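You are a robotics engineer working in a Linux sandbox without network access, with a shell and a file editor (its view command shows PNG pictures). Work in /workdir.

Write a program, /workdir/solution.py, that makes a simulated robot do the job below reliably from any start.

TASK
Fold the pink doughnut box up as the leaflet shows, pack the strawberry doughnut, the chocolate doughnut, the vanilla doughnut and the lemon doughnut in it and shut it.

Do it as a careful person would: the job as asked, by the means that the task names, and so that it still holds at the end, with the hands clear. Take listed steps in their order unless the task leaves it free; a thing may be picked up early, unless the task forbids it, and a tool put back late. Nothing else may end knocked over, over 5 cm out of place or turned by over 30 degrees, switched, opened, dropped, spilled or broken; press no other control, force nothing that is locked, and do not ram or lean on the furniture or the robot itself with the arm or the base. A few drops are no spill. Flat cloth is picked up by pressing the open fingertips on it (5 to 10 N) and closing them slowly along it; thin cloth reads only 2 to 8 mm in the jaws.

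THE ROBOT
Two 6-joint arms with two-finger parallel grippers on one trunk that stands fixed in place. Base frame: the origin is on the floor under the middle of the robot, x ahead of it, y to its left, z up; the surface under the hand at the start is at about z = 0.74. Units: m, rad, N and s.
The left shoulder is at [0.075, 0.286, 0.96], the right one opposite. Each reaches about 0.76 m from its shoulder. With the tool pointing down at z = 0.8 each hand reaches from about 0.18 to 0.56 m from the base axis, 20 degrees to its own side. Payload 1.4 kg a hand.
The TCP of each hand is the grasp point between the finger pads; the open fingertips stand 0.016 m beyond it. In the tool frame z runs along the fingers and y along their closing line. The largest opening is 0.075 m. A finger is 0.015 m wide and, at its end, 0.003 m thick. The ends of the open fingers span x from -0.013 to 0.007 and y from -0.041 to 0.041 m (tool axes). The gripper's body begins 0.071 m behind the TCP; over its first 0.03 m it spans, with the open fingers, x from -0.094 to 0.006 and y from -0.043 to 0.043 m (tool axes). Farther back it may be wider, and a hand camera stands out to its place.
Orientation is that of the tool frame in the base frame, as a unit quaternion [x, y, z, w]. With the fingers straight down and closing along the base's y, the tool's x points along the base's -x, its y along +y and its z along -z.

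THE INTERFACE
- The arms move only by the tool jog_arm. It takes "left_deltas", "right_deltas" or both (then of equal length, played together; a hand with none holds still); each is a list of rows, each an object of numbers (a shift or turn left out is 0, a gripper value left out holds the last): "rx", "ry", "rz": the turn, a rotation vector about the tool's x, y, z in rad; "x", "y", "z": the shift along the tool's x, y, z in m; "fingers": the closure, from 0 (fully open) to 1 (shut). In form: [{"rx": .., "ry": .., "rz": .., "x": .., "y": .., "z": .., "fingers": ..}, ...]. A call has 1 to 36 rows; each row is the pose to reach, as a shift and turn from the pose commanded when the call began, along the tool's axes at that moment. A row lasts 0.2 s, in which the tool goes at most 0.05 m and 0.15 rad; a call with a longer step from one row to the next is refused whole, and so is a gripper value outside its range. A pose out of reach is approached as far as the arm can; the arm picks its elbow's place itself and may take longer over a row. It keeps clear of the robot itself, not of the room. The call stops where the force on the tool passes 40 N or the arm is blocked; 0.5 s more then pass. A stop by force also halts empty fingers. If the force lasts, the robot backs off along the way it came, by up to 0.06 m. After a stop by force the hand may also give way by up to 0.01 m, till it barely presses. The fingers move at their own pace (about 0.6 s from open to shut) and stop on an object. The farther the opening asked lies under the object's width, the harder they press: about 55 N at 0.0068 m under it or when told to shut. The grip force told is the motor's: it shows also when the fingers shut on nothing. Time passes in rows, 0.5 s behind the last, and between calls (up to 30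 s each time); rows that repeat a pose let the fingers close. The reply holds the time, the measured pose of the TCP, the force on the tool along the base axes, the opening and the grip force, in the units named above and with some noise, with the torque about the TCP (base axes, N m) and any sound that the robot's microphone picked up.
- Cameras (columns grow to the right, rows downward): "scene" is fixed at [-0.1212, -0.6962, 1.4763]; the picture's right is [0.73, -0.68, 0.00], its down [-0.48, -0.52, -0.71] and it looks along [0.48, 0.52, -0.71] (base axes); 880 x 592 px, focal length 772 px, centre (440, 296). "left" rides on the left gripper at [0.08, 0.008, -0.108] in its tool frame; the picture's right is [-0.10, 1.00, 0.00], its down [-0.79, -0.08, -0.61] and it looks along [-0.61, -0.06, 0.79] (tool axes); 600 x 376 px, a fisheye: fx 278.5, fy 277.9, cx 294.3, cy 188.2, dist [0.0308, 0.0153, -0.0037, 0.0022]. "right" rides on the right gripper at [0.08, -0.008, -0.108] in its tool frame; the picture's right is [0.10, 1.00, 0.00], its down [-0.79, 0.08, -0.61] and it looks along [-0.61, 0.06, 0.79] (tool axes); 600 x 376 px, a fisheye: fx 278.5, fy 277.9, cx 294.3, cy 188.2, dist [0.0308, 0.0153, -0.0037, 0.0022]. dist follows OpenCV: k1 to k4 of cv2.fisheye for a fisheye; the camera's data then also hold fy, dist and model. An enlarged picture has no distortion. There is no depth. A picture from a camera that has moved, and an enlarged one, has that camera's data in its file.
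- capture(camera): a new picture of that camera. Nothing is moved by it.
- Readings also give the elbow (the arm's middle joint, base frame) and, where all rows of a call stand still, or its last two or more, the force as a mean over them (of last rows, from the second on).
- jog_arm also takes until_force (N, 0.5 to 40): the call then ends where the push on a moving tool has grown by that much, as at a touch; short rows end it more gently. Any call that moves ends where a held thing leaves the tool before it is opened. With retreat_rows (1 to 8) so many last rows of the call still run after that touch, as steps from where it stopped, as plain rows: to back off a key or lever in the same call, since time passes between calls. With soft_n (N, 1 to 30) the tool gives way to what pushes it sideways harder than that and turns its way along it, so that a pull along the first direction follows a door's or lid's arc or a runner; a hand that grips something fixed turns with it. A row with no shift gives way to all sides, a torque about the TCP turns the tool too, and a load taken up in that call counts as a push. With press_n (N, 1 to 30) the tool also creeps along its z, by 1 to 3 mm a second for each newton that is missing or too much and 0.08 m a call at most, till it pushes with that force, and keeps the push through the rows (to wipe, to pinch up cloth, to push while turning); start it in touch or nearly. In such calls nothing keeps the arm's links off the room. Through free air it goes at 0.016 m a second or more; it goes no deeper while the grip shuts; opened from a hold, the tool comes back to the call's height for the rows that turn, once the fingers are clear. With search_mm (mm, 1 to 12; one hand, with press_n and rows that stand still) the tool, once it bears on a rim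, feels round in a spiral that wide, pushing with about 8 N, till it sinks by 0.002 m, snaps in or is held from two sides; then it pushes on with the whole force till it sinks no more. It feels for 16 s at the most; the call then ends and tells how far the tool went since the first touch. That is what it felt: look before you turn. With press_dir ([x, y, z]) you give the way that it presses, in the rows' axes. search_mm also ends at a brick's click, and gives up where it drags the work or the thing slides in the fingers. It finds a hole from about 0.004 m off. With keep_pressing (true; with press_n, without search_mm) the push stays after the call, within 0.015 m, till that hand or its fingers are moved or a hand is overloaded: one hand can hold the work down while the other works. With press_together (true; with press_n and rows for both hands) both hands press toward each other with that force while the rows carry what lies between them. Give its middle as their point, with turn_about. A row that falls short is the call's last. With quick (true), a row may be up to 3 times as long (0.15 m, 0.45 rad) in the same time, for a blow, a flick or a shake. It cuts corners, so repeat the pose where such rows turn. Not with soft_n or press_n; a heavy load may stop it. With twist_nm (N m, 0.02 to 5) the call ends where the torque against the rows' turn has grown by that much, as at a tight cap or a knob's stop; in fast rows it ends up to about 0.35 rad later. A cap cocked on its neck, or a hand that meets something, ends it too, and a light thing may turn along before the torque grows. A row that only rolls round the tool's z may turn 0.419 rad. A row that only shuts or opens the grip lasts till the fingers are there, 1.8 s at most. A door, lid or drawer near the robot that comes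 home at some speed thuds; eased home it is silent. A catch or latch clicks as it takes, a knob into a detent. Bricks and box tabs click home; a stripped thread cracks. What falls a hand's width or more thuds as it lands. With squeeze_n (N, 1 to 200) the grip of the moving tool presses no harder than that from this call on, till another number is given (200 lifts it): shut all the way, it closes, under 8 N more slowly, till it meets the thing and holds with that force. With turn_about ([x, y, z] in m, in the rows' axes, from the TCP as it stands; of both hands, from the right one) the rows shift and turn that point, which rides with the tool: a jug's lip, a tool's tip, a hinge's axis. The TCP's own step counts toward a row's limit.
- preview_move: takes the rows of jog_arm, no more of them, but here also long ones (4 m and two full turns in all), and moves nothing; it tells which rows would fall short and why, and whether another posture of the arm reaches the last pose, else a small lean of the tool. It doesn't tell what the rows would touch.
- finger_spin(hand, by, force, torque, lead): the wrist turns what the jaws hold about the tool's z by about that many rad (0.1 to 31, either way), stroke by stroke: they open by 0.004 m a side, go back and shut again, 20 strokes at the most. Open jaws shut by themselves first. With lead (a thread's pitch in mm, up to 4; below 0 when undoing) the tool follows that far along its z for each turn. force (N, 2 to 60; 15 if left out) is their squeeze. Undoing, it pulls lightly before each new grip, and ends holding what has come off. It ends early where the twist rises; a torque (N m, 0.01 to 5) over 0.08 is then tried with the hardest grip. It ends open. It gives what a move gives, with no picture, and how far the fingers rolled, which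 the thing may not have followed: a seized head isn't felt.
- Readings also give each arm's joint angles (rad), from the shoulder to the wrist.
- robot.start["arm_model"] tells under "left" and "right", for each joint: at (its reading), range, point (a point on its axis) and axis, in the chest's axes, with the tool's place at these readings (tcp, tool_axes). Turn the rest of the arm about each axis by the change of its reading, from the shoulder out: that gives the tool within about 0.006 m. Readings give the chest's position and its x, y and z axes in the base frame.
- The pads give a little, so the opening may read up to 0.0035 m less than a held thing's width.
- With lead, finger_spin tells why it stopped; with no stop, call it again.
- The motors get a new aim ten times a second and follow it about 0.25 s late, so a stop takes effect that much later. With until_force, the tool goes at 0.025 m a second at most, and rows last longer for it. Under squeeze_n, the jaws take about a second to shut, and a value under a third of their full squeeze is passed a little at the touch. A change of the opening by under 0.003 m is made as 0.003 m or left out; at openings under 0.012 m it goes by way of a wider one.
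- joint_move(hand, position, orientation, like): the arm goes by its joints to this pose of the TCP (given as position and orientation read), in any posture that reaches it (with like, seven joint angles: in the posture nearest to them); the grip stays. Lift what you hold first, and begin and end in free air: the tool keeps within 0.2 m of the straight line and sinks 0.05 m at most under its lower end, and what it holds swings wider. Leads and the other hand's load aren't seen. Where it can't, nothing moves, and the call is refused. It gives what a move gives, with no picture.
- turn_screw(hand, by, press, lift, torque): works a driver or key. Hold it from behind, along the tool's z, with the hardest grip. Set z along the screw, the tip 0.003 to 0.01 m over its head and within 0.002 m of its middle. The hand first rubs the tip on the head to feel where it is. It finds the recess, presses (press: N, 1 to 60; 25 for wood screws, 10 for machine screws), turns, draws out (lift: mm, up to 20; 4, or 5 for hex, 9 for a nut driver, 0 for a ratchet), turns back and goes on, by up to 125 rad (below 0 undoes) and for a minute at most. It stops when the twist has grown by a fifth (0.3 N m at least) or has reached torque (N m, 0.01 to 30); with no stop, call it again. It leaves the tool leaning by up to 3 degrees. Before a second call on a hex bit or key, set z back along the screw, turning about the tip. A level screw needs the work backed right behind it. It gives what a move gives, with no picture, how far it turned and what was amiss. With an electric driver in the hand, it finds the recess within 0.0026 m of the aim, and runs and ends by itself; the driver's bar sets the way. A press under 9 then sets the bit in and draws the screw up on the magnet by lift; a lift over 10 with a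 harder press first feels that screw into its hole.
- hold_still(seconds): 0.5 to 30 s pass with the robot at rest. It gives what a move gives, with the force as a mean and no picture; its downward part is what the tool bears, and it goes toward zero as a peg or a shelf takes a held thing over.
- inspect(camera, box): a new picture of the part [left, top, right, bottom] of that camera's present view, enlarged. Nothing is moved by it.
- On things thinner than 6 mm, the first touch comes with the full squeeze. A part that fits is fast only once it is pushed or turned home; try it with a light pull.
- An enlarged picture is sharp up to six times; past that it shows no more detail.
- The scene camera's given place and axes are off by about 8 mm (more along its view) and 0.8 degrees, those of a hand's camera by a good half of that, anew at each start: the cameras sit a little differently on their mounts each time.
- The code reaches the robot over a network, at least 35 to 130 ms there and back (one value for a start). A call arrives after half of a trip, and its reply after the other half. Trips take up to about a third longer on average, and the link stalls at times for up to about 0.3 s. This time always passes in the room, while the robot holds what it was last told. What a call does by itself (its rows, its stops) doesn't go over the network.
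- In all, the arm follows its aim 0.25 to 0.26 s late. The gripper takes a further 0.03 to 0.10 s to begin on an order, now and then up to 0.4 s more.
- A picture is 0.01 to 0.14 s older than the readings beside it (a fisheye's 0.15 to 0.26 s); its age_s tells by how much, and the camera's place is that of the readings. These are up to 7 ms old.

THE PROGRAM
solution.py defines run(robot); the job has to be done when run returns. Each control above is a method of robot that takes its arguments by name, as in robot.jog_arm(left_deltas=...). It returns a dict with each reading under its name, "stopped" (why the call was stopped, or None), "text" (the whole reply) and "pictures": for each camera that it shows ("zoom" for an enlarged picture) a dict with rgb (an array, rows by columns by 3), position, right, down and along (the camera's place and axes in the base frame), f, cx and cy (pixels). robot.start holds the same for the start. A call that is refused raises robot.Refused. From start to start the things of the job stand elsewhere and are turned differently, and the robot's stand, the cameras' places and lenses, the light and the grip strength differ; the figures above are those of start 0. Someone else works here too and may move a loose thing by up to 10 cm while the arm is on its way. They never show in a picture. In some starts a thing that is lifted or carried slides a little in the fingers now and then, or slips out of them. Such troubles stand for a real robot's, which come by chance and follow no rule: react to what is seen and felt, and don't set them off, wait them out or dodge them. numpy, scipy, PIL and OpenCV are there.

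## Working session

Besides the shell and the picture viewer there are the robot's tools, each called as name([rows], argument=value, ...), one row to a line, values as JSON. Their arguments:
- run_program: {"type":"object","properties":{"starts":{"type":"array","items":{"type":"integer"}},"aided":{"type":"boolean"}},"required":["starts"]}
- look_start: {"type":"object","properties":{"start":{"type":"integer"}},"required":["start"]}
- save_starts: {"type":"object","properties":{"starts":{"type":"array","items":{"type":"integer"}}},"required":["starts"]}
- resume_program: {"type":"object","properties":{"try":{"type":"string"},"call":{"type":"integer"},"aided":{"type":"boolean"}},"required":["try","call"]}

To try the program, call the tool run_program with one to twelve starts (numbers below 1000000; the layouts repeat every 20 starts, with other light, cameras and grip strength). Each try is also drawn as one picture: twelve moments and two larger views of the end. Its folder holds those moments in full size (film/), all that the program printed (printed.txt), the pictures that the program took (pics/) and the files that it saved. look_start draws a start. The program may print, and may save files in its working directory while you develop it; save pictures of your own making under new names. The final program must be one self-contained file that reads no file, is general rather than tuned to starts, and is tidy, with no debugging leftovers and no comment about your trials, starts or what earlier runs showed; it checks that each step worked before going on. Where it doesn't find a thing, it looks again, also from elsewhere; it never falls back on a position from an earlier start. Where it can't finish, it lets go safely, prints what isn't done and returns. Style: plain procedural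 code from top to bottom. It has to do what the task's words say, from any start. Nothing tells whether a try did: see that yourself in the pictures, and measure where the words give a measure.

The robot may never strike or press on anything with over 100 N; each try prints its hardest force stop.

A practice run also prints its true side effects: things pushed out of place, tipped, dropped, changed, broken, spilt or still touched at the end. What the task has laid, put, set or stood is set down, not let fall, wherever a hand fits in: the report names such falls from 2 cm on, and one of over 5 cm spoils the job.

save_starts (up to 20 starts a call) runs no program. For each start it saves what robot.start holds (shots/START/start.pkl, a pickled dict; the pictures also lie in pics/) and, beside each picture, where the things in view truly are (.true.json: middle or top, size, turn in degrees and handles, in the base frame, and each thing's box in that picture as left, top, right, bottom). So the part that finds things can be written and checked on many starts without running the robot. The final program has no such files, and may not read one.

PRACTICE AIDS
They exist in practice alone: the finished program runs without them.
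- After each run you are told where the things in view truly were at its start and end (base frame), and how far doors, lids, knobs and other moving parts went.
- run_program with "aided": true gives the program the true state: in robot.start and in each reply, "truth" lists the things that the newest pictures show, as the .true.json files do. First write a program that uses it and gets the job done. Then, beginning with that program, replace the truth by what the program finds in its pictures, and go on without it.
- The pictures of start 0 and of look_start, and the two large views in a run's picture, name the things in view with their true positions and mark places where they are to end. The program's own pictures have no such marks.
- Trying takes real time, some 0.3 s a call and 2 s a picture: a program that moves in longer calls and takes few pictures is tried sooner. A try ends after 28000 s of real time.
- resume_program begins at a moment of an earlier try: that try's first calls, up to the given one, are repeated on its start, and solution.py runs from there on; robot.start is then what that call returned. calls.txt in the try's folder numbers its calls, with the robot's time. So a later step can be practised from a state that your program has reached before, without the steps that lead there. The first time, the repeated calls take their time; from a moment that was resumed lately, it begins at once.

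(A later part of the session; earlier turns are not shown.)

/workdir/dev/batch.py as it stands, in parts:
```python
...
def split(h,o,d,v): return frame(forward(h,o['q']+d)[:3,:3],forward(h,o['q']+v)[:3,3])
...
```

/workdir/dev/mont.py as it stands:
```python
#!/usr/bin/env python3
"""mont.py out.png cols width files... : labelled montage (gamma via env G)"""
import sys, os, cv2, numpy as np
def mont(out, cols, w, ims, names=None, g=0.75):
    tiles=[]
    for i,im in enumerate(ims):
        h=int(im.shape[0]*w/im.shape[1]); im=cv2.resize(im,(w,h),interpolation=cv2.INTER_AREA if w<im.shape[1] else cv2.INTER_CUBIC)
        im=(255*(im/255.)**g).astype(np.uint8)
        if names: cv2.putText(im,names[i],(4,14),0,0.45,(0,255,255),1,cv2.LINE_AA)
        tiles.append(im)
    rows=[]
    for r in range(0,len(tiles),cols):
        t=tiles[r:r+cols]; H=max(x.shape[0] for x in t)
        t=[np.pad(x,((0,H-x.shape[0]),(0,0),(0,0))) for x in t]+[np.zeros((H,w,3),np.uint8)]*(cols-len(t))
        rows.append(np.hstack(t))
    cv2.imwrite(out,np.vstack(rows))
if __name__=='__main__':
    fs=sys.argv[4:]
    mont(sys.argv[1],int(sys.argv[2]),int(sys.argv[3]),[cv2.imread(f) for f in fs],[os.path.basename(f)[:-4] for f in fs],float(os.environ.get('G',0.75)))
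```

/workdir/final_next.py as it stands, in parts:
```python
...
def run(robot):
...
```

View /workdir/m.png

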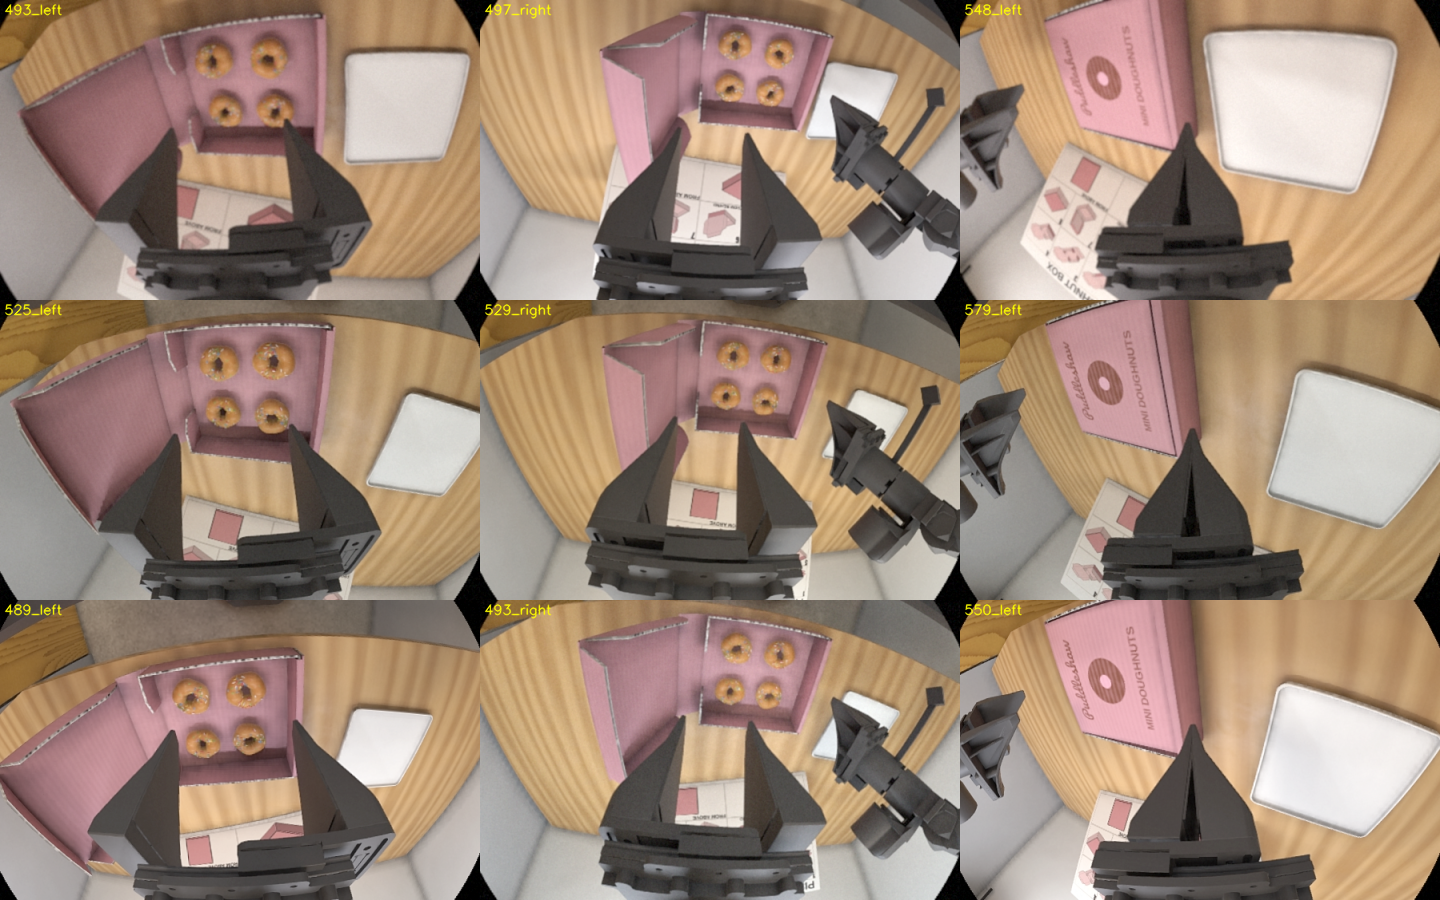

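run_program(starts=[108,109,113,117], aided=false)

```text
start 108: the program ran to its end; ended at 952 s after 477 calls; force stops 0; side effects: none; picture: runs/092_start108/film.png
truly, at the start (base frame, m): pink doughnut box middle [0.226, -0.209, 0.741], turned 170.0 degrees; strawberry doughnut middle [0.271, 0.148, 0.755], turned 176.0 degrees; pink doughnut box inside top [0.225, -0.211, 0.743], turned 170.0 degrees; chocolate doughnut middle [0.264, 0.063, 0.755], turned -114.0 degrees; vanilla doughnut middle [0.357, 0.142, 0.754], turned -44.0 degrees; lemon doughnut middle [0.35, 0.057, 0.755], turned 26.0 degrees; doughnut tray middle [0.311, 0.103, 0.745], turned -94.0 degrees; pink doughnut box left side middle [0.34, -0.229, 0.741], turned to 0.0 degrees (shut 90.0, open 0.0); pink doughnut box left front ear middle [0.36, -0.108, 0.741], turned to -0.0 degrees (shut 90.0, open 0.0); pink doughnut box inner wall middle [0.255, -0.037, 0.741], turned to 0.0 degrees (shut 90.0, open 0.0); doughnut box leaflet middle [0.58, -0.177, 0.873], turned -89.0 degrees; pink doughnut box wall top middle [0.251, -0.063, 0.741], turned to 0.0 degrees (shut 90.0, open 0.0); pink doughnut box left back ear middle [0.319, -0.347, 0.741], turned to 0.0 degrees (shut 90.0, open 0.0); pink doughnut box front wall middle [0.246, -0.09, 0.741], turned to -0.0 degrees (shut 90.0, open 0.0); pink doughnut box right front ear middle [0.132, -0.069, 0.741], turned to -0.0 degrees (shut 90.0, open 0.0); pink doughnut box back wall middle [0.206, -0.328, 0.741], turned to 0.0 degrees (shut 90.0, open 0.0)
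truly, at the end (base frame, m): pink doughnut box middle [0.349, -0.111, 0.741], turned 178.0 degrees; pink doughnut box inside top [0.349, -0.112, 0.743], turned 178.0 degrees; doughnut tray middle [0.311, 0.103, 0.745], turned -94.0 degrees; pink doughnut box wall top middle [0.352, -0.017, 0.79], turned to 78.0 degrees (shut 90.0, open 0.0); pink doughnut box back wall middle [0.346, -0.207, 0.766], turned to 90.1 degrees (shut 90.0, open 0.0); pink doughnut box front wall middle [0.352, -0.014, 0.766], turned to 89.5 degrees (shut 90.0, open 0.0); pink doughnut box inner wall middle [0.352, -0.021, 0.767], turned to 101.0 degrees (shut 90.0, open 0.0); pink doughnut box right front ear middle [0.29, -0.015, 0.766], turned to 89.6 degrees (shut 90.0, open 0.0); pink doughnut box right back ear middle [0.281, -0.202, 0.766], turned to 89.6 degrees (shut 90.0, open 0.0); pink doughnut box lid flap middle [0.352, -0.024, 0.763], turned to 88.3 degrees (shut 90.0, open 0.0); pink doughnut box lid middle [0.349, -0.116, 0.786], turned to 92.0 degrees (shut 90.0, open 0.0); doughnut box leaflet middle [0.586, -0.18, 0.873], turned -90.0 degrees; pink doughnut box right lid wing middle [0.262, -0.11, 0.767], turned to 89.7 degrees (shut 90.0, open 0.0); pink doughnut box left side middle [0.441, -0.114, 0.766], turned to 89.4 degrees (shut 90.0, open 0.0); pink doughnut box right side middle [0.258, -0.108, 0.766], turned to 89.4 degrees (shut 90.0, open 0.0)
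truly, parts that move: pink doughnut box left side turns from 90 (shut) to 0 (open) degrees: 0 at the start, 0 to 142.7 on the way, 89.4 at the end; pink doughnut box left front ear turns from 90 (shut) to 0 (open) degrees: -0 at the start, -14 to 154 on the way, 89.6 at the end; pink doughnut box inner wall turns from 90 (shut) to 0 (open) degrees: 0 at the start, 0 to 124.5 on the way, 101 at the end; pink doughnut box wall top turns from 90 (shut) to 0 (open) degrees: 0 at the start, -0.4 to 83.9 on the way, 78 at the end; pink doughnut box left back ear turns from 90 (shut) to 0 (open) degrees: 0 at the start, -14.3 to 153.1 on the way, 89.6 at the end; pink doughnut box front wall turns from 90 (shut) to 0 (open) degrees: -0 at the start, -1.4 to 90.9 on the way, 89.5 at the end; pink doughnut box right front ear turns from 90 (shut) to 0 (open) degrees: -0 at the start, -1.7 to 153.5 on the way, 89.6 at the end; pink doughnut box back wall turns from 90 (shut) to 0 (open) degrees: 0 at the start, -2 to 90.5 on the way, 90.1 at the end

start 109: the program ran to its end; ended at 1092 s after 547 calls; force stops 0; side effects: none; picture: runs/092_start109/film.png
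truly, at the start (base frame, m): pink doughnut box middle [0.283, -0.228, 0.741], turned 178.0 degrees; strawberry doughnut middle [0.276, 0.14, 0.755], turned -180.0 degrees; pink doughnut box inside top [0.283, -0.23, 0.743], turned 178.0 degrees; chocolate doughnut middle [0.276, 0.055, 0.755], turned -110.0 degrees; vanilla doughnut middle [0.362, 0.141, 0.754], turned -40.0 degrees; lemon doughnut middle [0.362, 0.055, 0.755], turned 30.0 degrees; doughnut tray middle [0.319, 0.098, 0.745], turned -90.0 degrees; pink doughnut box inner wall middle [0.288, -0.053, 0.741], turned to 0.0 degrees (shut 90.0, open 0.0); pink doughnut box front wall middle [0.286, -0.108, 0.741], turned to -0.0 degrees (shut 90.0, open 0.0); pink doughnut box wall top middle [0.287, -0.08, 0.741], turned to 0.0 degrees (shut 90.0, open 0.0); pink doughnut box left front ear middle [0.402, -0.11, 0.741], turned to -0.0 degrees (shut 90.0, open 0.0); pink doughnut box right front ear middle [0.171, -0.103, 0.741], turned to -0.0 degrees (shut 90.0, open 0.0); pink doughnut box left side middle [0.398, -0.232, 0.741], turned to 0.0 degrees (shut 90.0, open 0.0); pink doughnut box right side middle [0.167, -0.225, 0.741], turned to 0.0 degrees (shut 90.0, open 0.0); pink doughnut box back wall middle [0.279, -0.349, 0.741], turned to 0.0 degrees (shut 90.0, open 0.0); pink doughnut box left back ear middle [0.394, -0.352, 0.741], turned to 0.0 degrees (shut 90.0, open 0.0)
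truly, at the end (base frame, m): pink doughnut box middle [0.356, -0.113, 0.741], turned -179.0 degrees; pink doughnut box inside top [0.356, -0.115, 0.743], turned -179.0 degrees; doughnut tray middle [0.319, 0.098, 0.745], turned -90.0 degrees; pink doughnut box wall top middle [0.355, -0.02, 0.79], turned to 82.6 degrees (shut 90.0, open 0.0); pink doughnut box back wall middle [0.357, -0.211, 0.766], turned to 88.1 degrees (shut 90.0, open 0.0); pink doughnut box front wall middle [0.355, -0.017, 0.766], turned to 89.4 degrees (shut 90.0, open 0.0); pink doughnut box right back ear middle [0.292, -0.208, 0.766], turned to 89.5 degrees (shut 90.0, open 0.0); pink doughnut box inner wall middle [0.355, -0.024, 0.767], turned to 96.5 degrees (shut 90.0, open 0.0); pink doughnut box right front ear middle [0.292, -0.021, 0.766], turned to 89.6 degrees (shut 90.0, open 0.0); pink doughnut box lid flap middle [0.355, -0.028, 0.764], turned to 86.2 degrees (shut 90.0, open 0.0); pink doughnut box lid middle [0.356, -0.12, 0.787], turned to 93.7 degrees (shut 90.0, open 0.0); doughnut box leaflet middle [0.594, -0.2, 0.873], turned -92.0 degrees; pink doughnut box right lid wing middle [0.269, -0.119, 0.768], turned to 88.9 degrees (shut 90.0, open 0.0); pink doughnut box right side middle [0.264, -0.115, 0.766], turned to 89.5 degrees (shut 90.0, open 0.0); pink doughnut box left side middle [0.448, -0.112, 0.766], turned to 89.5 degrees (shut 90.0, open 0.0)
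truly, parts that move: pink doughnut box inner wall turns from 90 (shut) to 0 (open) degrees: 0 at the start, 0 to 123.6 on the way, 96.5 at the end; pink doughnut box front wall turns from 90 (shut) to 0 (open) degrees: -0 at the start, -1.2 to 91.7 on the way, 89.4 at the end; pink doughnut box wall top turns from 90 (shut) to 0 (open) degrees: 0 at the start, -0.3 to 87.8 on the way, 82.6 at the end; pink doughnut box left front ear turns from 90 (shut) to 0 (open) degrees: -0 at the start, -14.1 to 153.6 on the way, 89.6 at the end; pink doughnut box right front ear turns from 90 (shut) to 0 (open) degrees: -0 at the start, -0.7 to 153.9 on the way, 89.6 at the end; pink doughnut box left side turns from 90 (shut) to 0 (open) degrees: 0 at the start, 0 to 142.7 on the way, 89.5 at the end; pink doughnut box right side turns from 90 (shut) to 0 (open) degrees: 0 at the start, 0 to 134.8 on the way, 89.5 at the end; pink doughnut box back wall turns from 90 (shut) to 0 (open) degrees: 0 at the start, -0.5 to 90.5 on the way, 88.1 at the end

start 113: the program ran to its end; ended at 1094 s after 568 calls; force stops 0; side effects: none; picture: runs/092_start113/film.png
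truly, at the start (base frame, m): pink doughnut box middle [0.266, -0.125, 0.741], turned -169.0 degrees; strawberry doughnut middle [0.257, 0.287, 0.755], turned 180.0 degrees; pink doughnut box inside top [0.266, -0.126, 0.743], turned -169.0 degrees; chocolate doughnut middle [0.257, 0.202, 0.755], turned -110.0 degrees; vanilla doughnut middle [0.343, 0.288, 0.754], turned -40.0 degrees; lemon doughnut middle [0.343, 0.202, 0.755], turned 30.0 degrees; pink doughnut box front wall middle [0.243, -0.006, 0.741], turned to -0.0 degrees (shut 90.0, open 0.0); pink doughnut box wall top middle [0.238, 0.021, 0.741], turned to 0.0 degrees (shut 90.0, open 0.0); pink doughnut box inner wall middle [0.233, 0.047, 0.741], turned to 0.0 degrees (shut 90.0, open 0.0); pink doughnut box left front ear middle [0.356, 0.017, 0.741], turned to -0.0 degrees (shut 90.0, open 0.0); pink doughnut box left side middle [0.379, -0.103, 0.741], turned to 0.0 degrees (shut 90.0, open 0.0); doughnut tray middle [0.3, 0.245, 0.745], turned -90.0 degrees; pink doughnut box right side middle [0.152, -0.147, 0.741], turned to 0.0 degrees (shut 90.0, open 0.0); pink doughnut box back wall middle [0.289, -0.243, 0.741], turned to 0.0 degrees (shut 90.0, open 0.0); pink doughnut box left back ear middle [0.402, -0.221, 0.741], turned to 0.0 degrees (shut 90.0, open 0.0); doughnut box leaflet middle [0.588, -0.013, 0.873], turned -96.0 degrees
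truly, at the end (base frame, m): pink doughnut box middle [0.348, -0.109, 0.741], turned 179.0 degrees; pink doughnut box inside top [0.348, -0.111, 0.743], turned 179.0 degrees; doughnut tray middle [0.304, 0.246, 0.745], turned -90.0 degrees; pink doughnut box wall top middle [0.35, -0.016, 0.79], turned to 76.8 degrees (shut 90.0, open 0.0); pink doughnut box front wall middle [0.35, -0.013, 0.766], turned to 89.6 degrees (shut 90.0, open 0.0); pink doughnut box inner wall middle [0.35, -0.02, 0.767], turned to 102.2 degrees (shut 90.0, open 0.0); pink doughnut box right front ear middle [0.287, -0.015, 0.766], turned to 89.6 degrees (shut 90.0, open 0.0); pink doughnut box lid flap middle [0.35, -0.024, 0.766], turned to 86.1 degrees (shut 90.0, open 0.0); pink doughnut box back wall middle [0.346, -0.207, 0.766], turned to 87.6 degrees (shut 90.0, open 0.0); pink doughnut box left front ear middle [0.412, -0.017, 0.766], turned to 89.6 degrees (shut 90.0, open 0.0); pink doughnut box right back ear middle [0.281, -0.202, 0.766], turned to 89.6 degrees (shut 90.0, open 0.0); doughnut box leaflet middle [0.598, -0.015, 0.873], turned -94.0 degrees; pink doughnut box lid middle [0.348, -0.116, 0.787], turned to 93.7 degrees (shut 90.0, open 0.0); pink doughnut box right side middle [0.256, -0.108, 0.766], turned to 89.4 degrees (shut 90.0, open 0.0); pink doughnut box right lid wing middle [0.261, -0.112, 0.768], turned to 89.4 degrees (shut 90.0, open 0.0); pink doughnut box left side middle [0.44, -0.111, 0.766], turned to 89.4 degrees (shut 90.0, open 0.0)
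truly, parts that move: pink doughnut box front wall turns from 90 (shut) to 0 (open) degrees: -0 at the start, -1.4 to 90.8 on the way, 89.6 at the end; pink doughnut box wall top turns from 90 (shut) to 0 (open) degrees: 0 at the start, -0.7 to 80.5 on the way, 76.8 at the end; pink doughnut box inner wall turns from 90 (shut) to 0 (open) degrees: 0 at the start, 0 to 125.8 on the way, 102.2 at the end; pink doughnut box left front ear turns from 90 (shut) to 0 (open) degrees: -0 at the start, -14.1 to 153.8 on the way, 89.6 at the end; pink doughnut box left side turns from 90 (shut) to 0 (open) degrees: 0 at the start, 0 to 142.8 on the way, 89.4 at the end; pink doughnut box right side turns from 90 (shut) to 0 (open) degrees: 0 at the start, 0 to 136.5 on the way, 89.4 at the end; pink doughnut box back wall turns from 90 (shut) to 0 (open) degrees: 0 at the start, -0.7 to 90.5 on the way, 87.6 at the end; pink doughnut box left back ear turns from 90 (shut) to 0 (open) degrees: 0 at the start, -14.4 to 153.2 on the way, 89.6 at the end
Move cut short at 133 s: right hand out of reach, approached as far as the arm can: row 4 (row 4: the arm would meet the robot's body; short by 0.004 m and 0.035 rad)
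Move cut short at 139 s: right hand out of reach, approached as far as the arm can: row 4 (row 4: the arm would meet the robot's body; short by 0.006 m and 0.035 rad)
Move cut short at 145 s: right hand out of reach, approached as far as the arm can: row 4 (row 4: the arm would meet the robot's body; short by 0.006 m and 0.035 rad)
Move cut short at 152 s: right hand out of reach, approached as far as the arm can: row 4 (row 4: the arm would meet the robot's body; short by 0.004 m and 0.035 rad)
Move cut short at 158 s: right hand out of reach, approached as far as the arm can: row 4 (row 4: the arm would meet the robot's body; short by 0.006 m and 0.035 rad)
Move cut short at 164 s: right hand out of reach, approached as far as the arm can: row 4 (row 4: the arm would meet the robot's body; short by 0.003 m and 0.017 rad)
Move cut short at 175 s: right hand out of reach, approached as far as the arm can: row 4 (row 4: the arm would meet the robot's body; short by 0.003 m and 0.017 rad)
Move cut short at 182 s: right hand out of reach, approached as far as the arm can: row 4 (row 4: the arm would meet the robot's body; short by 0.006 m and 0.035 rad)
Move cut short at 188 s: right hand out of reach, approached as far as the arm can: row 4 (row 4: the arm would meet the robot's body; short by 0.005 m and 0.035 rad)
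Move cut short at 194 s: right hand out of reach, approached as far as the arm can: row 4 (row 4: the arm would meet the robot's body; short by 0.005 m and 0.035 rad)
Move cut short at 200 s: right hand out of reach, approached as far as the arm can: row 4 (row 4: the arm would meet the robot's body; short by 0.004 m and 0.017 rad)
Move cut short at 207 s: right hand out of reach, approached as far as the arm can: row 4 (row 4: the arm would meet the robot's body; short by 0.004 m and 0.017 rad)

start 117: the program ran to its end; ended at 1074 s after 541 calls; force stops 0; side effects: none; picture: runs/092_start117/film.png
truly, at the start (base frame, m): pink doughnut box middle [0.467, -0.107, 0.741], turned 162.0 degrees; strawberry doughnut middle [0.422, 0.255, 0.755], turned 176.0 degrees; pink doughnut box inside top [0.467, -0.108, 0.743], turned 162.0 degrees; chocolate doughnut middle [0.416, 0.17, 0.755], turned -114.0 degrees; vanilla doughnut middle [0.508, 0.249, 0.754], turned -44.0 degrees; lemon doughnut middle [0.502, 0.164, 0.755], turned 26.0 degrees; pink doughnut box right side middle [0.357, -0.072, 0.741], turned to 0.0 degrees (shut 90.0, open 0.0); pink doughnut box right front ear middle [0.394, 0.045, 0.741], turned to -0.0 degrees (shut 90.0, open 0.0); doughnut tray middle [0.462, 0.21, 0.745], turned -94.0 degrees; pink doughnut box right back ear middle [0.321, -0.186, 0.741], turned to 0.0 degrees (shut 90.0, open 0.0); pink doughnut box front wall middle [0.504, 0.008, 0.741], turned to -0.0 degrees (shut 90.0, open 0.0); pink doughnut box back wall middle [0.431, -0.222, 0.741], turned to -0.0 degrees (shut 90.0, open 0.0); pink doughnut box wall top middle [0.512, 0.035, 0.741], turned to 0.0 degrees (shut 90.0, open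 0.0); pink doughnut box inner wall middle [0.52, 0.06, 0.741], turned to 0.0 degrees (shut 90.0, open 0.0); pink doughnut box right lid wing middle [0.294, -0.303, 0.741], turned to 0.0 degrees (shut 90.0, open 0.0); pink doughnut box left side middle [0.578, -0.142, 0.741], turned to 0.0 degrees (shut 90.0, open 0.0)
truly, at the end (base frame, m): pink doughnut box middle [0.349, -0.11, 0.741], turned 179.0 degrees; pink doughnut box inside top [0.349, -0.112, 0.743], turned 179.0 degrees; doughnut tray middle [0.462, 0.209, 0.745], turned -94.0 degrees; pink doughnut box wall top middle [0.351, -0.017, 0.79], turned to 75.9 degrees (shut 90.0, open 0.0); pink doughnut box front wall middle [0.351, -0.013, 0.766], turned to 89.6 degrees (shut 90.0, open 0.0); pink doughnut box inner wall middle [0.351, -0.02, 0.768], turned to 103.0 degrees (shut 90.0, open 0.0); pink doughnut box back wall middle [0.348, -0.208, 0.766], turned to 87.5 degrees (shut 90.0, open 0.0); pink doughnut box right front ear middle [0.288, -0.016, 0.766], turned to 89.6 degrees (shut 90.0, open 0.0); pink doughnut box lid flap middle [0.351, -0.025, 0.763], turned to 85.3 degrees (shut 90.0, open 0.0); pink doughnut box right back ear middle [0.283, -0.202, 0.766], turned to 89.7 degrees (shut 90.0, open 0.0); pink doughnut box lid middle [0.349, -0.117, 0.786], turned to 94.5 degrees (shut 90.0, open 0.0); pink doughnut box right lid wing middle [0.262, -0.113, 0.767], turned to 90.8 degrees (shut 90.0, open 0.0); pink doughnut box left lid wing middle [0.436, -0.116, 0.767], turned to 89.4 degrees (shut 90.0, open 0.0); pink doughnut box right side middle [0.258, -0.108, 0.766], turned to 89.6 degrees (shut 90.0, open 0.0); pink doughnut box left side middle [0.441, -0.112, 0.766], turned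 to 89.6 degrees (shut 90.0, open 0.0)
truly, parts that move: pink doughnut box right side turns from 90 (shut) to 0 (open) degrees: 0 at the start, 0 to 136.1 on the way, 89.6 at the end; pink doughnut box right front ear turns from 90 (shut) to 0 (open) degrees: -0 at the start, -2.4 to 153.3 on the way, 89.6 at the end; pink doughnut box right back ear turns from 90 (shut) to 0 (open) degrees: 0 at the start, -2.5 to 153.9 on the way, 89.7 at the end; pink doughnut box front wall turns from 90 (shut) to 0 (open) degrees: -0 at the start, -1.6 to 91.5 on the way, 89.6 at the end; pink doughnut box back wall turns from 90 (shut) to 0 (open) degrees: -0 at the start, -0.4 to 90.5 on the way, 87.5 at the end; pink doughnut box wall top turns from 90 (shut) to 0 (open) degrees: 0 at the start, -0.6 to 81.2 on the way, 75.9 at the end; pink doughnut box inner wall turns from 90 (shut) to 0 (open) degrees: 0 at the start, 0 to 123.1 on the way, 103 at the end; pink doughnut box right lid wing turns from 90 (shut) to 0 (open) degrees: 0 at the start, -0.3 to 154.4 on the way, 90.8 at the end
Move cut short at 869 s: stopped in row 4 (left hand): the held thing left the tool; the commanded pose is now the measured one
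```

```bash
cd /workdir && cat > dev/ends.py <<'EOF'
import sys, glob, os, subprocess
fs = []
for d in sys.argv[1:]:
    p = sorted(glob.glob('runs/%s/pics/*.png' % d), key=lambda f: int(os.path.basename(f).split('_')[0]))
    k = max(i for i, f in enumerate(p) if f.endswith('right.png'))
    fs += [p[k - 1], p[k], p[-1]]
subprocess.run(['python3', 'dev/mont.py', 'm.png', '3', '440'] + fs)
EOF
python3 dev/ends.py 092_start108 092_start109 092_start113 092_start117; grep -n " 8[5-9][0-9]\.[0-9] s" runs/092_start117/calls.txt | cut -d: -f2 | tr '\n' ';'; echo; ls runs/092_start117/pics | grep png | sort -n | tail -32 | tr '\n' ' '
```

```text
417 853.4 s jog_arm;418 853.6 s capture;419 857.4 s jog_arm;420 857.5 s capture;421 859.1 s jog_arm;422 860.3 s jog_arm;423 861.3 s jog_arm;424 863.0 s jog_arm;425 866.7 s jog_arm;426 868.9 s jog_arm;427 870.5 s jog_arm;428 872.4 s jog_arm;429 874.3 s jog_arm;430 875.2 s joint_move;431 878.3 s jog_arm;432 878.5 s capture;433 882.2 s jog_arm;434 882.4 s capture;435 886.2 s jog_arm;436 886.4 s capture;437 887.9 s jog_arm;438 889.5 s jog_arm;439 893.2 s jog_arm;440 894.7 s jog_arm;441 898.1 s jog_arm;442 898.3 s capture;443 899.5 s jog_arm;
435_right.png 440_left.png 442_left.png 444_left.png 446_left.png 454_left.png 460_left.png 462_left.png 464_left.png 468_left.png 470_left.png 472_left.png 485_left.png 487_left.png 489_left.png 495_left.png 502_left.png 504_left.png 506_left.png 514_left.png 520_left.png 522_left.png 524_left.png 531_left.png 537_left.png 543_right.png 544_left.png 561_left.png 567_left.png 570_left.png 587_left.png 594_left.png 
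```

View /workdir/m.png

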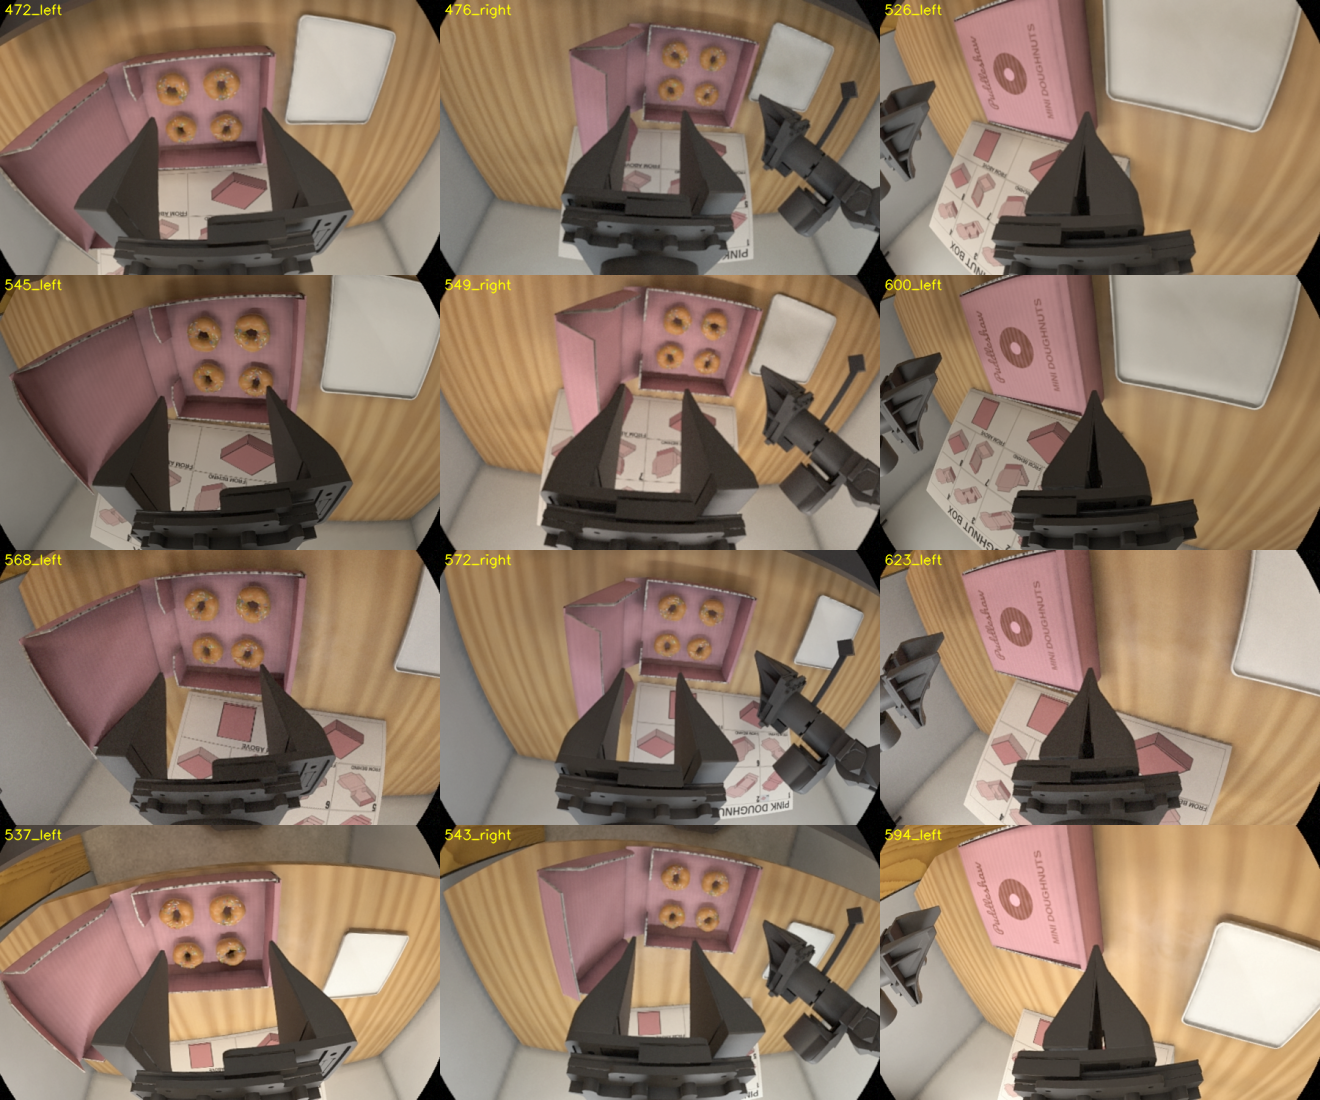

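```bash
cd /workdir && python3 dev/mont.py m.png 3 440 runs/092_start117/pics/{468,470,472,485,487,489}_left.png
```

```text
(no output)
```

View /workdir/m.png

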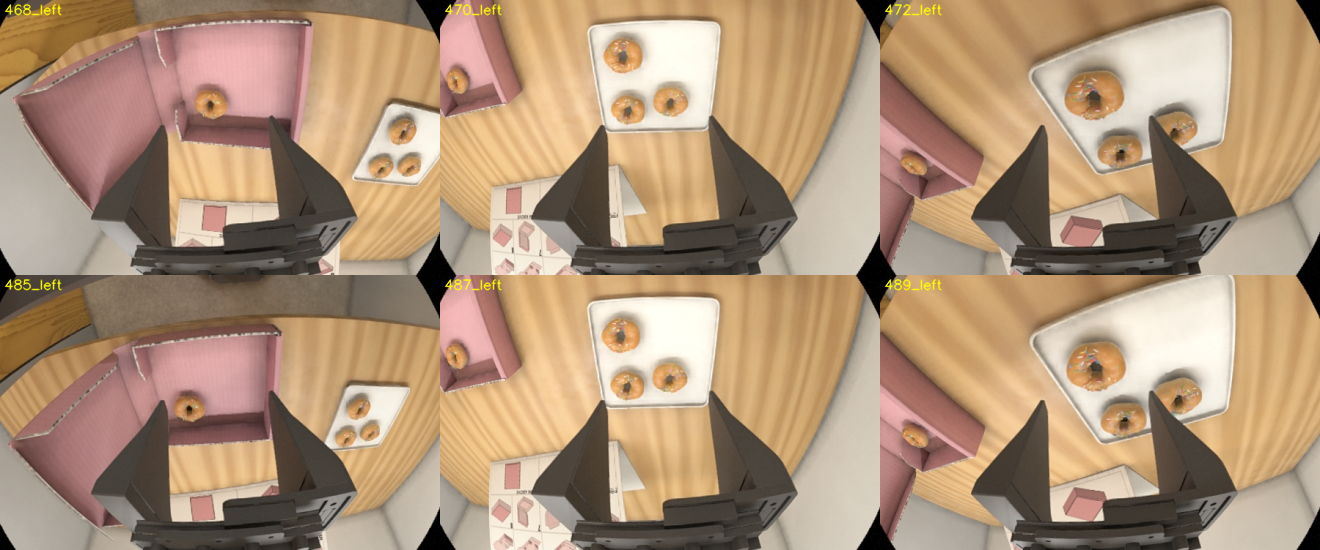

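run_program(starts=[119,135,145], aided=false)

```text
start 119: the program ran to its end; ended at 1012 s after 518 calls; force stops 0; side effects: none; picture: runs/093_start119/film.png
truly, at the start (base frame, m): pink doughnut box middle [0.415, -0.319, 0.741], turned -178.0 degrees; strawberry doughnut middle [0.367, 0.072, 0.755], turned -166.0 degrees; pink doughnut box inside top [0.415, -0.321, 0.743], turned -178.0 degrees; chocolate doughnut middle [0.387, -0.011, 0.755], turned -96.0 degrees; vanilla doughnut middle [0.45, 0.092, 0.754], turned -26.0 degrees; lemon doughnut middle [0.47, 0.009, 0.755], turned 44.0 degrees; doughnut tray middle [0.418, 0.041, 0.745], turned -76.0 degrees; pink doughnut box right front ear middle [0.295, -0.201, 0.741], turned to -0.0 degrees (shut 90.0, open 0.0); pink doughnut box right side middle [0.299, -0.324, 0.741], turned to 0.0 degrees (shut 90.0, open 0.0); pink doughnut box front wall middle [0.41, -0.198, 0.741], turned to -0.0 degrees (shut 90.0, open 0.0); pink doughnut box wall top middle [0.409, -0.171, 0.741], turned to 0.0 degrees (shut 90.0, open 0.0); pink doughnut box inner wall middle [0.408, -0.144, 0.741], turned to 0.0 degrees (shut 90.0, open 0.0); pink doughnut box left front ear middle [0.526, -0.192, 0.741], turned to -0.0 degrees (shut 90.0, open 0.0); pink doughnut box right back ear middle [0.304, -0.444, 0.741], turned to 0.0 degrees (shut 90.0, open 0.0); pink doughnut box left side middle [0.53, -0.315, 0.741], turned to 0.0 degrees (shut 90.0, open 0.0); pink doughnut box back wall middle [0.419, -0.44, 0.741], turned to 0.0 degrees (shut 90.0, open 0.0)
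truly, at the end (base frame, m): pink doughnut box middle [0.347, -0.193, 0.741], turned 179.0 degrees; pink doughnut box inside top [0.347, -0.195, 0.743], turned 179.0 degrees; pink doughnut box back wall middle [0.345, -0.291, 0.766], turned to 87.4 degrees (shut 90.0, open 0.0); pink doughnut box right back ear middle [0.281, -0.285, 0.766], turned to 89.4 degrees (shut 90.0, open 0.0); doughnut tray middle [0.419, 0.041, 0.745], turned -76.0 degrees; pink doughnut box lid middle [0.347, -0.2, 0.789], turned to 93.0 degrees (shut 90.0, open 0.0); pink doughnut box right lid wing middle [0.26, -0.195, 0.77], turned to 90.5 degrees (shut 90.0, open 0.0); pink doughnut box right side middle [0.255, -0.191, 0.766], turned to 89.5 degrees (shut 90.0, open 0.0); pink doughnut box left side middle [0.439, -0.195, 0.766], turned to 89.5 degrees (shut 90.0, open 0.0); pink doughnut box wall top middle [0.349, -0.099, 0.79], turned to 75.1 degrees (shut 90.0, open 0.0); pink doughnut box front wall middle [0.349, -0.096, 0.766], turned to 89.6 degrees (shut 90.0, open 0.0); pink doughnut box right front ear middle [0.286, -0.098, 0.766], turned to 89.6 degrees (shut 90.0, open 0.0); pink doughnut box inner wall middle [0.349, -0.103, 0.768], turned to 103.8 degrees (shut 90.0, open 0.0); pink doughnut box lid flap middle [0.349, -0.108, 0.769], turned to 86.7 degrees (shut 90.0, open 0.0); pink doughnut box left front ear middle [0.411, -0.101, 0.766], turned to 89.6 degrees (shut 90.0, open 0.0); doughnut box leaflet middle [0.68, -0.239, 0.873], turned -85.0 degrees
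truly, parts that move: pink doughnut box right front ear turns from 90 (shut) to 0 (open) degrees: -0 at the start, -9.9 to 153.6 on the way, 89.6 at the end; pink doughnut box right side turns from 90 (shut) to 0 (open) degrees: 0 at the start, 0 to 140.7 on the way, 89.5 at the end; pink doughnut box front wall turns from 90 (shut) to 0 (open) degrees: -0 at the start, -0.7 to 91.2 on the way, 89.6 at the end; pink doughnut box wall top turns from 90 (shut) to 0 (open) degrees: 0 at the start, -0.4 to 79.6 on the way, 75.1 at the end; pink doughnut box inner wall turns from 90 (shut) to 0 (open) degrees: 0 at the start, 0 to 124.2 on the way, 103.8 at the end; pink doughnut box left front ear turns from 90 (shut) to 0 (open) degrees: -0 at the start, -13.8 to 154 on the way, 89.6 at the end; pink doughnut box right back ear turns from 90 (shut) to 0 (open) degrees: 0 at the start, -10.2 to 153.7 on the way, 89.4 at the end; pink doughnut box left side turns from 90 (shut) to 0 (open) degrees: 0 at the start, 0 to 142.6 on the way, 89.5 at the end

start 135: the program ran to its end; ended at 1118 s after 587 calls; force stops 0; side effects: none; picture: runs/093_start135/film.png
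truly, at the start (base frame, m): pink doughnut box middle [0.303, -0.067, 0.741], turned 160.0 degrees; strawberry doughnut middle [0.249, 0.295, 0.755], turned 175.0 degrees; pink doughnut box inside top [0.302, -0.069, 0.743], turned 160.0 degrees; chocolate doughnut middle [0.24, 0.21, 0.755], turned -115.0 degrees; vanilla doughnut middle [0.334, 0.287, 0.754], turned -45.0 degrees; lemon doughnut middle [0.326, 0.202, 0.755], turned 24.0 degrees; pink doughnut box right side middle [0.194, -0.028, 0.741], turned to 0.0 degrees (shut 90.0, open 0.0); pink doughnut box front wall middle [0.344, 0.046, 0.741], turned to -0.0 degrees (shut 90.0, open 0.0); doughnut tray middle [0.287, 0.248, 0.745], turned -95.0 degrees; pink doughnut box right front ear middle [0.236, 0.087, 0.741], turned to -0.0 degrees (shut 90.0, open 0.0); pink doughnut box wall top middle [0.353, 0.072, 0.741], turned to 0.0 degrees (shut 90.0, open 0.0); pink doughnut box inner wall middle [0.362, 0.098, 0.741], turned to 0.0 degrees (shut 90.0, open 0.0); pink doughnut box left side middle [0.412, -0.106, 0.741], turned to 0.0 degrees (shut 90.0, open 0.0); pink doughnut box back wall middle [0.262, -0.181, 0.741], turned to 0.0 degrees (shut 90.0, open 0.0); pink doughnut box right back ear middle [0.154, -0.142, 0.741], turned to 0.0 degrees (shut 90.0, open 0.0); pink doughnut box left front ear middle [0.453, 0.009, 0.741], turned to -0.0 degrees (shut 90.0, open 0.0)
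truly, at the end (base frame, m): pink doughnut box middle [0.354, -0.112, 0.741], turned 180.0 degrees; pink doughnut box inside top [0.354, -0.114, 0.743], turned 180.0 degrees; doughnut tray middle [0.287, 0.248, 0.745], turned -95.0 degrees; pink doughnut box wall top middle [0.355, -0.019, 0.79], turned to 74.1 degrees (shut 90.0, open 0.0); pink doughnut box back wall middle [0.354, -0.21, 0.766], turned to 87.4 degrees (shut 90.0, open 0.0); pink doughnut box front wall middle [0.355, -0.016, 0.766], turned to 89.7 degrees (shut 90.0, open 0.0); pink doughnut box inner wall middle [0.355, -0.023, 0.768], turned to 104.7 degrees (shut 90.0, open 0.0); pink doughnut box right front ear middle [0.293, -0.018, 0.766], turned to 89.6 degrees (shut 90.0, open 0.0); pink doughnut box lid flap middle [0.355, -0.027, 0.769], turned to 86.8 degrees (shut 90.0, open 0.0); pink doughnut box right back ear middle [0.289, -0.205, 0.766], turned to 89.4 degrees (shut 90.0, open 0.0); pink doughnut box lid middle [0.354, -0.119, 0.789], turned to 93.0 degrees (shut 90.0, open 0.0); doughnut box leaflet middle [0.603, -0.012, 0.873], turned -79.0 degrees; pink doughnut box right lid wing middle [0.268, -0.116, 0.77], turned to 91.4 degrees (shut 90.0, open 0.0); pink doughnut box right side middle [0.263, -0.112, 0.766], turned to 89.5 degrees (shut 90.0, open 0.0); pink doughnut box left side middle [0.446, -0.113, 0.766], turned to 89.5 degrees (shut 90.0, open 0.0)
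truly, parts that move: pink doughnut box right side turns from 90 (shut) to 0 (open) degrees: 0 at the start, 0 to 137.9 on the way, 89.5 at the end; pink doughnut box front wall turns from 90 (shut) to 0 (open) degrees: -0 at the start, -2 to 90.7 on the way, 89.7 at the end; pink doughnut box right front ear turns from 90 (shut) to 0 (open) degrees: -0 at the start, -5 to 153.8 on the way, 89.6 at the end; pink doughnut box wall top turns from 90 (shut) to 0 (open) degrees: 0 at the start, -0.6 to 80.2 on the way, 74.1 at the end; pink doughnut box inner wall turns from 90 (shut) to 0 (open) degrees: 0 at the start, 0 to 125.6 on the way, 104.7 at the end; pink doughnut box left side turns from 90 (shut) to 0 (open) degrees: 0 at the start, 0 to 142.1 on the way, 89.5 at the end; pink doughnut box back wall turns from 90 (shut) to 0 (open) degrees: 0 at the start, -1.3 to 90.5 on the way, 87.4 at the end; pink doughnut box right back ear turns from 90 (shut) to 0 (open) degrees: 0 at the start, -5.2 to 153.6 on the way, 89.4 at the end
rad)
Move cut short at 142 s: right hand out of reach, approached as far as the arm can: row 4 (row 4: the arm would meet the robot's body; short by 0.008 m and 0.052 rad)
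Move cut short at 149 s: right hand out of reach, approached as far as the arm can: row 4 (row 4: the arm would meet the robot's body; short by 0.009 m and 0.052 rad)
Move cut short at 155 s: right hand out of reach, approached as far as the arm can: row 4 (row 4: the arm would meet the robot's body; short by 0.007 m and 0.052 rad)
Move cut short at 162 s: right hand out of reach, approached as far as the arm can: row 4 (row 4: the arm would meet the robot's body; short by 0.01 m and 0.052 rad)
Move cut short at 168 s: right hand out of reach, approached as far as the arm can: row 4 (row 4: the arm would meet the robot's body; short by 0.004 m and 0.035 rad)
Move cut short at 179 s: right hand out of reach, approached as far as the arm can: row 4 (row 4: the arm would meet the robot's body; short by 0.004 m and 0.035 rad)
Move cut short at 186 s: right hand out of reach, approached as far as the arm can: row 4 (row 4: the arm would meet the robot's body; short by 0.009 m and 0.052 rad)
Move cut short at 192 s: right hand out of reach, approached as far as the arm can: row 4 (row 4: the arm would meet the robot's body; short by 0.008 m and 0.052 rad)
Move cut short at 198 s: right hand out of reach, approached as far as the arm can: row 4 (row 4: the arm would meet the robot's body; short by 0.007 m and 0.052 rad)
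Move cut short at 205 s: right hand out of reach, approached as far as the arm can: row 4 (row 4: the arm would meet the robot's body; short by 0.007 m and 0.052 rad)
Move cut short at 211 s: right hand out of reach, approached as far as the arm can: row 4 (row 4: the arm would meet the robot's body; short by 0.006 m and 0.052 rad)
Move cut short at 887 s: left hand out of reach, approached as far as the arm can: row 2 (row 2: the arm would meet the robot's body; short by 0.006 m and 0.0 rad)
Move cut short at 888 s: left hand out of reach, approached as far as the arm can: row 1 (row 1: the arm would meet the robot's body; short by 0.01 m and 0.017 rad)
Move cut short at 889 s: left hand out of reach, approached as far as the arm can: row 1 (row 1: the arm would meet the robot's body; short by 0.011 m and 0.017 rad)
Move cut short at 890 s: left hand out of reach, approached as far as the arm can: row 1 (row 1: the arm would meet the robot's body; short by 0.012 m and 0.0 rad)

start 145: the program ran to its end; ended at 989 s after 505 calls; force stops 0; side effects: mini chocolate broken; picture: runs/093_start145/film.png
truly, at the start (base frame, m): pink doughnut box middle [0.382, -0.197, 0.741], turned 158.0 degrees; strawberry doughnut middle [0.313, 0.171, 0.755], turned -163.0 degrees; pink doughnut box inside top [0.382, -0.199, 0.743], turned 158.0 degrees; chocolate doughnut middle [0.339, 0.089, 0.755], turned -93.0 degrees; vanilla doughnut middle [0.395, 0.196, 0.754], turned -22.0 degrees; lemon doughnut middle [0.42, 0.115, 0.755], turned 47.0 degrees; doughnut tray middle [0.367, 0.143, 0.745], turned -73.0 degrees; pink doughnut box right front ear middle [0.322, -0.04, 0.741], turned to -0.0 degrees (shut 90.0, open 0.0); pink doughnut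 box right side middle [0.275, -0.153, 0.741], turned to 0.0 degrees (shut 90.0, open 0.0); pink doughnut box front wall middle [0.428, -0.085, 0.741], turned to -0.0 degrees (shut 90.0, open 0.0); pink doughnut box wall top middle [0.438, -0.06, 0.741], turned to 0.0 degrees (shut 90.0, open 0.0); pink doughnut box inner wall middle [0.449, -0.035, 0.741], turned to 0.0 degrees (shut 90.0, open 0.0); pink doughnut box right back ear middle [0.23, -0.264, 0.741], turned to 0.0 degrees (shut 90.0, open 0.0); pink doughnut box back wall middle [0.336, -0.309, 0.741], turned to 0.0 degrees (shut 90.0, open 0.0); pink doughnut box left front ear middle [0.536, -0.127, 0.741], turned to -0.0 degrees (shut 90.0, open 0.0); pink doughnut box left side middle [0.489, -0.241, 0.741], turned to 0.0 degrees (shut 90.0, open 0.0)
truly, at the end (base frame, m): pink doughnut box middle [0.352, -0.098, 0.741], turned 178.0 degrees; pink doughnut box inside top [0.352, -0.1, 0.743], turned 178.0 degrees; doughnut tray middle [0.367, 0.143, 0.745], turned -73.0 degrees; pink doughnut box wall top middle [0.356, -0.005, 0.79], turned to 75.3 degrees (shut 90.0, open 0.0); pink doughnut box front wall middle [0.356, -0.002, 0.766], turned to 89.6 degrees (shut 90.0, open 0.0); pink doughnut box right front ear middle [0.293, -0.003, 0.766], turned to 89.6 degrees (shut 90.0, open 0.0); pink doughnut box inner wall middle [0.356, -0.009, 0.768], turned to 103.6 degrees (shut 90.0, open 0.0); pink doughnut box lid flap middle [0.355, -0.013, 0.765], turned to 86.1 degrees (shut 90.0, open 0.0); pink doughnut box back wall middle [0.348, -0.196, 0.766], turned to 87.7 degrees (shut 90.0, open 0.0); pink doughnut box right back ear middle [0.284, -0.189, 0.766], turned to 89.5 degrees (shut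 90.0, open 0.0); pink doughnut box lid middle [0.352, -0.105, 0.787], turned to 93.7 degrees (shut 90.0, open 0.0); pink doughnut box right side middle [0.26, -0.095, 0.766], turned to 89.4 degrees (shut 90.0, open 0.0); pink doughnut box right lid wing middle [0.265, -0.099, 0.768], turned to 91.2 degrees (shut 90.0, open 0.0); pink doughnut box left side middle [0.444, -0.102, 0.766], turned to 89.4 degrees (shut 90.0, open 0.0)
truly, parts that move: pink doughnut box right front ear turns from 90 (shut) to 0 (open) degrees: -0 at the start, -2.2 to 153.7 on the way, 89.6 at the end; pink doughnut box right side turns from 90 (shut) to 0 (open) degrees: 0 at the start, 0 to 136 on the way, 89.4 at the end; pink doughnut box front wall turns from 90 (shut) to 0 (open) degrees: -0 at the start, -1.5 to 91.1 on the way, 89.6 at the end; pink doughnut box wall top turns from 90 (shut) to 0 (open) degrees: 0 at the start, -0.3 to 80.7 on the way, 75.3 at the end; pink doughnut box inner wall turns from 90 (shut) to 0 (open) degrees: 0 at the start, 0 to 123.2 on the way, 103.6 at the end; pink doughnut box right back ear turns from 90 (shut) to 0 (open) degrees: 0 at the start, -2.3 to 153.8 on the way, 89.5 at the end; pink doughnut box back wall turns from 90 (shut) to 0 (open) degrees: 0 at the start, -0.5 to 90.5 on the way, 87.7 at the end; pink doughnut box left front ear turns from 90 (shut) to 0 (open) degrees: -0 at the start, -12.6 to 154.1 on the way, 89.6 at the end
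```

```bash
cd /workdir && python3 dev/ends.py 093_start119 093_start135 093_start145; cat runs/093_start145/printed.txt; awk '$2>730 && $2<920' runs/093_start145/calls.txt | sed 's/ s / /; s/jog_arm/j/; s/capture/CAP/' | tr '\n' ';'; echo; ls runs/093_start145/pics | grep png | sort -n | tail -34 | tr '\n' ' '
```

```text
364 730.6 j;365 735.2 j;366 735.3 CAP;367 737.3 j;368 738.1 joint_move;369 741.2 j;370 745.0 j;371 745.1 CAP;372 746.8 j;373 746.9 CAP;374 749.9 j;375 750.0 CAP;376 754.4 j;377 754.5 CAP;378 756.0 j;379 757.6 j;380 761.4 j;381 762.8 j;382 766.2 j;383 766.4 CAP;384 767.3 j;385 769.7 j;386 771.3 j;387 773.5 j;388 777.0 j;389 777.1 CAP;390 780.3 j;391 780.4 CAP;392 784.6 j;393 784.7 CAP;394 786.2 j;395 787.8 j;396 791.5 j;397 792.9 j;398 798.3 j;399 798.4 CAP;400 799.4 j;401 801.8 j;402 803.4 j;403 805.4 j;404 811.4 j;405 811.5 CAP;406 814.5 j;407 814.6 CAP;408 818.3 j;409 818.4 CAP;410 820.0 j;411 821.6 j;412 826.0 j;413 827.6 j;414 829.4 j;415 833.3 j;416 833.4 CAP;417 836.6 j;418 836.8 CAP;419 840.6 j;420 840.7 CAP;421 842.2 j;422 843.8 j;423 847.8 j;424 849.2 j;425 852.3 j;426 852.4 CAP;427 853.3 j;428 855.7 j;429 857.4 j;430 859.4 j;431 863.6 j;432 863.7 CAP;433 866.9 j;434 867.0 CAP;435 869.9 j;436 870.0 CAP;437 871.5 j;438 873.2 j;439 876.8 j;440 878.2 j;441 881.0 j;442 881.1 CAP;443 882.1 j;444 884.5 j;445 886.1 j;446 887.9 j;447 890.1 j;448 890.2 CAP;449 894.1 j;450 897.3 j;451 900.1 j;452 900.2 CAP;453 900.5 CAP;454 903.1 j;455 905.1 j;456 910.0 j;457 911.8 j;458 912.6 j;459 913.4 j;460 914.2 j;461 915.0 j;462 915.8 j;463 916.6 j;464 917.4 j;465 918.2 j;466 919.2 j;
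379_right.png 381_right.png 391_right.png 395_right.png 397_right.png 416_right.png 421_left.png 423_left.png 425_left.png 427_left.png 434_left.png 440_left.png 442_left.png 444_left.png 450_left.png 457_left.png 459_left.png 461_left.png 468_left.png 470_left.png 472_left.png 478_left.png 485_left.png 487_left.png 489_left.png 495_left.png 501_left.png 505_right.png 506_left.png 523_left.png 529_left.png 532_left.png 550_left.png 556_left.png 
```

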